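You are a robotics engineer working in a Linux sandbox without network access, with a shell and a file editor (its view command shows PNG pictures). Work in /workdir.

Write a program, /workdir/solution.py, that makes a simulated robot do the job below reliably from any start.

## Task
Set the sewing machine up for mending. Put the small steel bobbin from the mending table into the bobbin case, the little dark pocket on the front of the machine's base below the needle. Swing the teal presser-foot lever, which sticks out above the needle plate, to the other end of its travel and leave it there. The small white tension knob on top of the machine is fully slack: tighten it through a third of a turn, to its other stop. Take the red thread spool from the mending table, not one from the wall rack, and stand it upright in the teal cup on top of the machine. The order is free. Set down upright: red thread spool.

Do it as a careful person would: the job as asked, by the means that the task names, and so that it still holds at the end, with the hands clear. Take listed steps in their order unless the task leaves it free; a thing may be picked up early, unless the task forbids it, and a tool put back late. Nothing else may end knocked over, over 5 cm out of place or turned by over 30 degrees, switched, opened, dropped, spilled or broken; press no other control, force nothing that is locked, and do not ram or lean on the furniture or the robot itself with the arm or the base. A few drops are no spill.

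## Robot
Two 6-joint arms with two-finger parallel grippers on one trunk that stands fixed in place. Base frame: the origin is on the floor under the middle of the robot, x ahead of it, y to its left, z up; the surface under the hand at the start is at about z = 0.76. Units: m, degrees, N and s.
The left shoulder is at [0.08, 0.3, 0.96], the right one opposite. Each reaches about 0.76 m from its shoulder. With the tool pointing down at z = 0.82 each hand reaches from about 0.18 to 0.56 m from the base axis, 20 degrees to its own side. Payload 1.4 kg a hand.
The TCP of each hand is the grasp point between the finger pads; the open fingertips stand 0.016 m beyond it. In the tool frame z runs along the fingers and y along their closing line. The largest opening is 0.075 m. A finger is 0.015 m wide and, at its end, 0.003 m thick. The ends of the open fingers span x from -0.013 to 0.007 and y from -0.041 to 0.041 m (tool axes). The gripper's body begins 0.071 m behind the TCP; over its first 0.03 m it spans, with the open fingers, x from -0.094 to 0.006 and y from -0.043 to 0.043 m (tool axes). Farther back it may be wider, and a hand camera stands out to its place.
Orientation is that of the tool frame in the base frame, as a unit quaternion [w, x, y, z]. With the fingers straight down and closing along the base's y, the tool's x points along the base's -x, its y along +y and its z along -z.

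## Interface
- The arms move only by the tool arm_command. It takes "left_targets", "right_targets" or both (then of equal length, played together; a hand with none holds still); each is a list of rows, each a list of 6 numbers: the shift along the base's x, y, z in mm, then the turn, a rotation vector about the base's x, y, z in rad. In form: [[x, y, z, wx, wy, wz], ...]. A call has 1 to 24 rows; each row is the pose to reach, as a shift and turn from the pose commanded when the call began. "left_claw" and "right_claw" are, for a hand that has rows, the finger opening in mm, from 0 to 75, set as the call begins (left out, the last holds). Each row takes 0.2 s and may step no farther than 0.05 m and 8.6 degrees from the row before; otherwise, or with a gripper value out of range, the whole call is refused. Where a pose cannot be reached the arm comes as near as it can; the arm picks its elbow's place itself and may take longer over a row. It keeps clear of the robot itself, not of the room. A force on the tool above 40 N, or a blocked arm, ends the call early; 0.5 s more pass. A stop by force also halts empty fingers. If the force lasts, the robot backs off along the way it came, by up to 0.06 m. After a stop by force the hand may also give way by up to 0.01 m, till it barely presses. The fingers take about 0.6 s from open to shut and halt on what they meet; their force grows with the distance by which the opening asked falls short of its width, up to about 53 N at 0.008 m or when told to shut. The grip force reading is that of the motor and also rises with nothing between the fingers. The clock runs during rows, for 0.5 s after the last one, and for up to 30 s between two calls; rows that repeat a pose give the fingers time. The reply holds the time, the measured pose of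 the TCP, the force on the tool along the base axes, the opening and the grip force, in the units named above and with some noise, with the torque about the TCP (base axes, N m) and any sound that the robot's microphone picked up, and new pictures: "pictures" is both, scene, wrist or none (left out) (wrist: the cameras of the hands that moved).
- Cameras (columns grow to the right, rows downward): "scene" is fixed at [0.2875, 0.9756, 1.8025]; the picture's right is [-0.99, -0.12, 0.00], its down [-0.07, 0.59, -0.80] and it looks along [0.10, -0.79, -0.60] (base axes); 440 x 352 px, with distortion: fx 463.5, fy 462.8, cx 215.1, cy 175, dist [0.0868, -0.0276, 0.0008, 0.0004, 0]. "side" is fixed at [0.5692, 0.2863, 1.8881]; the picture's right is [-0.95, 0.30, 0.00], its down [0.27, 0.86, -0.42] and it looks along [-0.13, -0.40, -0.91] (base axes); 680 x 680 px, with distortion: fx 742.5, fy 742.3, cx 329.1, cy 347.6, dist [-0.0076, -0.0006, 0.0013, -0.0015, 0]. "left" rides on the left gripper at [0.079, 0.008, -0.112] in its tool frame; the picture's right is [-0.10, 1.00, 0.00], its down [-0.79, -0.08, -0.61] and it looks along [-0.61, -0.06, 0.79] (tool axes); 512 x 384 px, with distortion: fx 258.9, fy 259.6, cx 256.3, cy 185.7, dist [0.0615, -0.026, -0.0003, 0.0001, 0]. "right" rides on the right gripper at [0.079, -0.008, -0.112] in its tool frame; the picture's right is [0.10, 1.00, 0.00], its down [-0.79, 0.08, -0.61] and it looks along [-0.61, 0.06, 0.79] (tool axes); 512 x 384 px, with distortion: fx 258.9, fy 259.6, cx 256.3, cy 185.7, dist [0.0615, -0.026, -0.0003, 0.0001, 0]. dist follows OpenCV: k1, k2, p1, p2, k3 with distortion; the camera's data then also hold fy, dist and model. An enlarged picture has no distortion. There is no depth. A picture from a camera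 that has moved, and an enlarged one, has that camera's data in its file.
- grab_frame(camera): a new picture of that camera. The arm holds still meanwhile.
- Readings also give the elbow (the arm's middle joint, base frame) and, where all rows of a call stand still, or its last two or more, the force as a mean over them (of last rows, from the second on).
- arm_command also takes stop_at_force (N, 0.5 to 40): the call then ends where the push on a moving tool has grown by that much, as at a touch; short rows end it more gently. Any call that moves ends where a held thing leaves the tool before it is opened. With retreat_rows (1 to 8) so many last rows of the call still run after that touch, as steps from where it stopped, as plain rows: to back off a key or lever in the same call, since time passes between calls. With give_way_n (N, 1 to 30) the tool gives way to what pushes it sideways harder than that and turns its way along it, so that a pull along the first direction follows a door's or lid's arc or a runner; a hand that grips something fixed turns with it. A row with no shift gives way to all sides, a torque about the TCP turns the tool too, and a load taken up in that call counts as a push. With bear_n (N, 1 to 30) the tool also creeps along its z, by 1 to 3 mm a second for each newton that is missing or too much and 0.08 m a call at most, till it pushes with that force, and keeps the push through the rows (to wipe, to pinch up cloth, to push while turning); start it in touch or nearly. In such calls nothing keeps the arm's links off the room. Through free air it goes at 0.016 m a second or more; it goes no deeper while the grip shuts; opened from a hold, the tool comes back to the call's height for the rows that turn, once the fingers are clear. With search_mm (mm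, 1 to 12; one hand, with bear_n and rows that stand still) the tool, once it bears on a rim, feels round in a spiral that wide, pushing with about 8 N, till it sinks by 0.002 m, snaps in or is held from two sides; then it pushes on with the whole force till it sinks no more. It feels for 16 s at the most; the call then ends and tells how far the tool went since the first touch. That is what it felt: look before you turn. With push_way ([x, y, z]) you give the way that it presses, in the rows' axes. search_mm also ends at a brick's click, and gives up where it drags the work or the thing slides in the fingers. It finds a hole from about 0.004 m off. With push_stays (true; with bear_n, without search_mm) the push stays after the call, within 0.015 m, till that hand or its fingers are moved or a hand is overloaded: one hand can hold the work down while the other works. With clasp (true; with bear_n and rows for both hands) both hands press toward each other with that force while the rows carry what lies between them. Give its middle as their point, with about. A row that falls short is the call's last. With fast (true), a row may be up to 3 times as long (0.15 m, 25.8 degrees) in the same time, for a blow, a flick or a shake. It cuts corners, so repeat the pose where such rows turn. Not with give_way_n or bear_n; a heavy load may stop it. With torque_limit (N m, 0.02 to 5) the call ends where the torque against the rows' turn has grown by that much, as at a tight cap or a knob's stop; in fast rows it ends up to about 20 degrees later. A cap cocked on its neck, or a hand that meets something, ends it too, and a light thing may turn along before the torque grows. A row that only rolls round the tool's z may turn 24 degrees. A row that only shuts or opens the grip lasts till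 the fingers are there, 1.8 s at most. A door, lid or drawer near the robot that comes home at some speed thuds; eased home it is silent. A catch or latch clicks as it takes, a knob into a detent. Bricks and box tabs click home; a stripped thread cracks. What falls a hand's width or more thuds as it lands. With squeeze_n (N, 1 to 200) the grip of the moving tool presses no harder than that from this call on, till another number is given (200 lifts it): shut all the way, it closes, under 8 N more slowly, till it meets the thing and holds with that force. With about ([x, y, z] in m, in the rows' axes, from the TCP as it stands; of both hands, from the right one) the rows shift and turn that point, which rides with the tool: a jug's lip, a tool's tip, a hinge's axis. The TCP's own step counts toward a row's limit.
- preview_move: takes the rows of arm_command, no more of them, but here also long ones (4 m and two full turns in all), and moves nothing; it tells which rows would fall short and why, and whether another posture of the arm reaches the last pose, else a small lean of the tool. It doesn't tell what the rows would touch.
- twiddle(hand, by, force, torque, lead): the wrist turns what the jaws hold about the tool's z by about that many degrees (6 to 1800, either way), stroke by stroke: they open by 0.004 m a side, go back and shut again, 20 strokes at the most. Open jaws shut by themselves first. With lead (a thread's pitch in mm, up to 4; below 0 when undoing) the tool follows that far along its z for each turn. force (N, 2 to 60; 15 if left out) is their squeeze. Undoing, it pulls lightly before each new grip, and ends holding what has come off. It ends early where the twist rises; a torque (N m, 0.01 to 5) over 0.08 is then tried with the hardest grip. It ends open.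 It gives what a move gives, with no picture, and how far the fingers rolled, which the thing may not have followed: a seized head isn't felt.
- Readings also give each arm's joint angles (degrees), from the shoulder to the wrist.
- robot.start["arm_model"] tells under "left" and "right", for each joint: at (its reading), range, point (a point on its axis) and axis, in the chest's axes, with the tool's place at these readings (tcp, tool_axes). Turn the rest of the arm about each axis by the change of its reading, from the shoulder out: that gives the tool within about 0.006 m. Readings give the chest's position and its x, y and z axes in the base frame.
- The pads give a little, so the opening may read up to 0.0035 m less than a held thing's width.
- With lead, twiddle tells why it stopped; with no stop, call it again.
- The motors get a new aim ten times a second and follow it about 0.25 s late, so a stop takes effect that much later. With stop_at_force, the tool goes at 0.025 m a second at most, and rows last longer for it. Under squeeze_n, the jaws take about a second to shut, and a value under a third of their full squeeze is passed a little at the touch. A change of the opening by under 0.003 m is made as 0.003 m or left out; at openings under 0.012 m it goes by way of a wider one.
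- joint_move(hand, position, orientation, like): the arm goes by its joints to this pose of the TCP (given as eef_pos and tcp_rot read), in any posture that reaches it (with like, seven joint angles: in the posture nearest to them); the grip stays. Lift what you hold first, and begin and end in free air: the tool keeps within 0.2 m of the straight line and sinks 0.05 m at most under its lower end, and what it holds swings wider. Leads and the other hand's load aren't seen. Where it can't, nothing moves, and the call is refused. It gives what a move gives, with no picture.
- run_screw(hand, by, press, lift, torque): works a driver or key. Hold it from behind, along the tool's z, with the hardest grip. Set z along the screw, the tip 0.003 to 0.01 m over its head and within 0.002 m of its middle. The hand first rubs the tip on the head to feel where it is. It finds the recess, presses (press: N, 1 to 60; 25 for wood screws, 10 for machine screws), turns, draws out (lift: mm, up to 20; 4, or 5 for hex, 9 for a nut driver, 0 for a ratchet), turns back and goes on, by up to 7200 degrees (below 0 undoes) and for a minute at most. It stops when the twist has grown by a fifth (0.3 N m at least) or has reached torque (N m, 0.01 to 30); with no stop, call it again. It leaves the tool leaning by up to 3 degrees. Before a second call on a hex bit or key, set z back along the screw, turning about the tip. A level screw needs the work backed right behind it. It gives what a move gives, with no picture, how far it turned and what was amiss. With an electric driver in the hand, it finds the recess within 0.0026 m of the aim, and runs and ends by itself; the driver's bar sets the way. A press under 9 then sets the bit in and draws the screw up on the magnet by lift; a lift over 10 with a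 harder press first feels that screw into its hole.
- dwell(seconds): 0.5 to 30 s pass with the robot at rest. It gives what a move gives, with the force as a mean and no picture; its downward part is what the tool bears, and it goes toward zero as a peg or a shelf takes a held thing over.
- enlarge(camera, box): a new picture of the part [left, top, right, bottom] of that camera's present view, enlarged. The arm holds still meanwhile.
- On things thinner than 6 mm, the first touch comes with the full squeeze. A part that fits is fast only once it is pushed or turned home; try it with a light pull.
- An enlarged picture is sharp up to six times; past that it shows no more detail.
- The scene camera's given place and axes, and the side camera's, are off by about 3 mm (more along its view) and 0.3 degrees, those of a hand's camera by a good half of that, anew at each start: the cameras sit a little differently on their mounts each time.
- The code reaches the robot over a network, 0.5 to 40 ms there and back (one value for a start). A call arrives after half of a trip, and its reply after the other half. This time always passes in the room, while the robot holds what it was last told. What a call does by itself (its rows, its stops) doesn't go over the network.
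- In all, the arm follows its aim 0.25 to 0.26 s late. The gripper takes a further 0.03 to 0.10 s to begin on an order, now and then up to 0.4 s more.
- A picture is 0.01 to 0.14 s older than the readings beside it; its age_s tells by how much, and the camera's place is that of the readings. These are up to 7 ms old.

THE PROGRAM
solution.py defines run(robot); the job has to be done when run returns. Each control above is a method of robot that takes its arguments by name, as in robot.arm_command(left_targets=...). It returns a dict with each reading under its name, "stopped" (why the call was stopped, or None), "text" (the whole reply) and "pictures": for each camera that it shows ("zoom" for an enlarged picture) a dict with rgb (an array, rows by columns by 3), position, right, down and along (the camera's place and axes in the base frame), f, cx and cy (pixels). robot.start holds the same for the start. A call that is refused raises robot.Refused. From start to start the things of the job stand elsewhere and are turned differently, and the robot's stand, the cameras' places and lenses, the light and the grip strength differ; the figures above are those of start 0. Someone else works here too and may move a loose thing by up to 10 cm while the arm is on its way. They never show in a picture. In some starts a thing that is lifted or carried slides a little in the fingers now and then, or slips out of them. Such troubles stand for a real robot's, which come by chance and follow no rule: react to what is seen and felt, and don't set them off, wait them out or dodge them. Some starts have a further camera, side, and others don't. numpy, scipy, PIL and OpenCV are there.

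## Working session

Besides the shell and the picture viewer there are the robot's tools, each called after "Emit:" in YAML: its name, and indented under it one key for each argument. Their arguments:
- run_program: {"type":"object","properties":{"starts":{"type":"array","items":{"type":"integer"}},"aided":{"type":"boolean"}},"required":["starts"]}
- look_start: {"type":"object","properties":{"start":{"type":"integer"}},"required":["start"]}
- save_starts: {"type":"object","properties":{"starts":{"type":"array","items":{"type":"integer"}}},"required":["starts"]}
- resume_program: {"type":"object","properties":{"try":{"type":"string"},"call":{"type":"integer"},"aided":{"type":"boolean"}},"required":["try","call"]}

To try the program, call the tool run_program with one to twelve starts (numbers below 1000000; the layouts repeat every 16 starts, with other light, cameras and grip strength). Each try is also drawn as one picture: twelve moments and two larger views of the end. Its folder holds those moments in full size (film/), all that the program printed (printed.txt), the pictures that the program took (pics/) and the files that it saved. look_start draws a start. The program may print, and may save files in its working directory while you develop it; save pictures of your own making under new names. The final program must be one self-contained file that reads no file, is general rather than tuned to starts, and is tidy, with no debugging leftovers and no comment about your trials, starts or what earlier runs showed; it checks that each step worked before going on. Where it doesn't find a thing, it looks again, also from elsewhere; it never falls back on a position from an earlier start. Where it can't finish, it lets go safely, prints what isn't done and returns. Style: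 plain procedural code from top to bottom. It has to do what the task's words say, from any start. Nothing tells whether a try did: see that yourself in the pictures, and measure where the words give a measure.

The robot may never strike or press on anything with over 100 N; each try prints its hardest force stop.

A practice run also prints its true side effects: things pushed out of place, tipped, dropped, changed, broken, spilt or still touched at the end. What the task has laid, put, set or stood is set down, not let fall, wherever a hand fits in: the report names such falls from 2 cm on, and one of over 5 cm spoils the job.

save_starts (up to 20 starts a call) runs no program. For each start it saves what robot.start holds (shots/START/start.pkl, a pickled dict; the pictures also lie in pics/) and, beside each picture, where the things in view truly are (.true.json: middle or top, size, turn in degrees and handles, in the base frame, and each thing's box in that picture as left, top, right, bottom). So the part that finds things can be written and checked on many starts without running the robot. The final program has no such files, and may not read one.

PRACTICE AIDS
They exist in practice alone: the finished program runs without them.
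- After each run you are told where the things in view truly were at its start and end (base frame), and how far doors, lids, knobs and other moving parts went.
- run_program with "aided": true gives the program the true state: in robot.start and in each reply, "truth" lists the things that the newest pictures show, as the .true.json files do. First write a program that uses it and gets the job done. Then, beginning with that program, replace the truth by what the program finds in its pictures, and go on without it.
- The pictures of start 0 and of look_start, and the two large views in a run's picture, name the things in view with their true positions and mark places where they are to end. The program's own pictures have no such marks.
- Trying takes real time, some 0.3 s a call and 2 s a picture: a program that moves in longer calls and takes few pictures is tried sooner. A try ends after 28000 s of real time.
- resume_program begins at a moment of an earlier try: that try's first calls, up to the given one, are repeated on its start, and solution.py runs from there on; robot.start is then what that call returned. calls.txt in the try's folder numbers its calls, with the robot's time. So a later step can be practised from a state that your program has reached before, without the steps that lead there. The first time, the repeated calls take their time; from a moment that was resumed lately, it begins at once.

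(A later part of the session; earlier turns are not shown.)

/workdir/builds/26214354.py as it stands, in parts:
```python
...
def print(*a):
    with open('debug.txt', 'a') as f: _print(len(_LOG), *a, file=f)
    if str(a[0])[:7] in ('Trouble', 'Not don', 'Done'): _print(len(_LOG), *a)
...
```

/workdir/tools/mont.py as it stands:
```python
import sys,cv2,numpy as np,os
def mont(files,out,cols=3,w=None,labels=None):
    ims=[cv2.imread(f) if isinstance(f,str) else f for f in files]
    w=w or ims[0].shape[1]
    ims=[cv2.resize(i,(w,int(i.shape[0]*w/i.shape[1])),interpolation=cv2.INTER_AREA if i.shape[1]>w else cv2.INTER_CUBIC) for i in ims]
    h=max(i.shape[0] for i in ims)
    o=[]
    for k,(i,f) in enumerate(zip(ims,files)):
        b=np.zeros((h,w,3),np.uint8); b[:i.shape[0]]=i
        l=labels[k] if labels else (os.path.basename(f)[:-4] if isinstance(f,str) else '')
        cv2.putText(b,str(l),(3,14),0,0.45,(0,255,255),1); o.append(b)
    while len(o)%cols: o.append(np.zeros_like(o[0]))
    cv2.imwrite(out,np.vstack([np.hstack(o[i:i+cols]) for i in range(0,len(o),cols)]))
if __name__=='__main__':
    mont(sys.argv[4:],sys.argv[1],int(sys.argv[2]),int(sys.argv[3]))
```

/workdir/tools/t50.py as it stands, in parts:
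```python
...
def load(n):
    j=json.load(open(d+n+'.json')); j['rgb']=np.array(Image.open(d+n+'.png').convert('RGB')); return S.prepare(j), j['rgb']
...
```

```bash
cd /workdir && md5sum solution.py && python3 - <<'E'
import glob,json,os,sys
sys.path.insert(0,'tools')
from mont import mont
d='runs/036_start348174/pics/'
fs=[]
for f in sorted(glob.glob(d+'*_left.json')):
    k=int(os.path.basename(f)[:3]); j=json.load(open(f))
    z=d+'%03d_zoom.png'%(k+1)
    if k>150 and os.path.exists(z) and j['position'][2]<0.9 : fs.append((k,j['position'][2],z))
print([(k,h) for k,h,z in fs])
mont([z for k,h,z in fs[2:10]],'tmp/m.png',4,260)
E
```

```text
1065a034ab4ddfd9ce47e53dcc043e0f  solution.py
[(174, 0.8859), (177, 0.8379), (180, 0.8011), (190, 0.8209), (195, 0.8761), (198, 0.8753), (201, 0.8644), (233, 0.8879), (236, 0.8338), (239, 0.8021), (250, 0.8223), (254, 0.8765), (257, 0.8744), (261, 0.8662), (264, 0.8544), (267, 0.8436), (272, 0.8731)]
```

View /workdir/tmp/m.png

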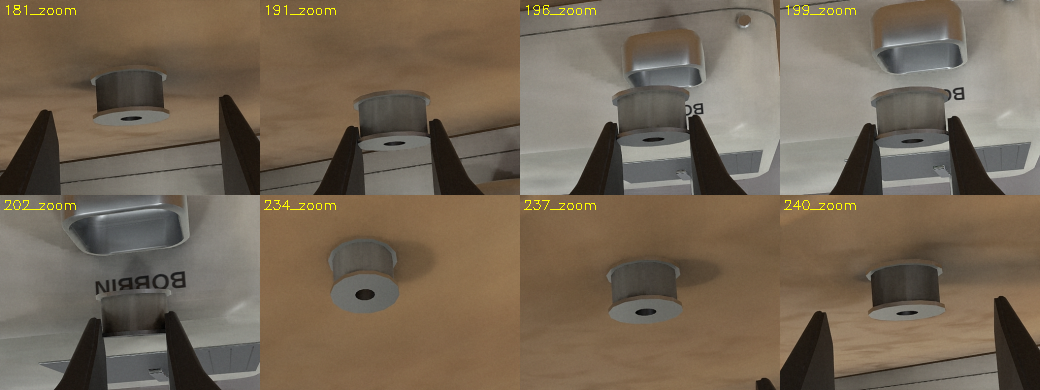

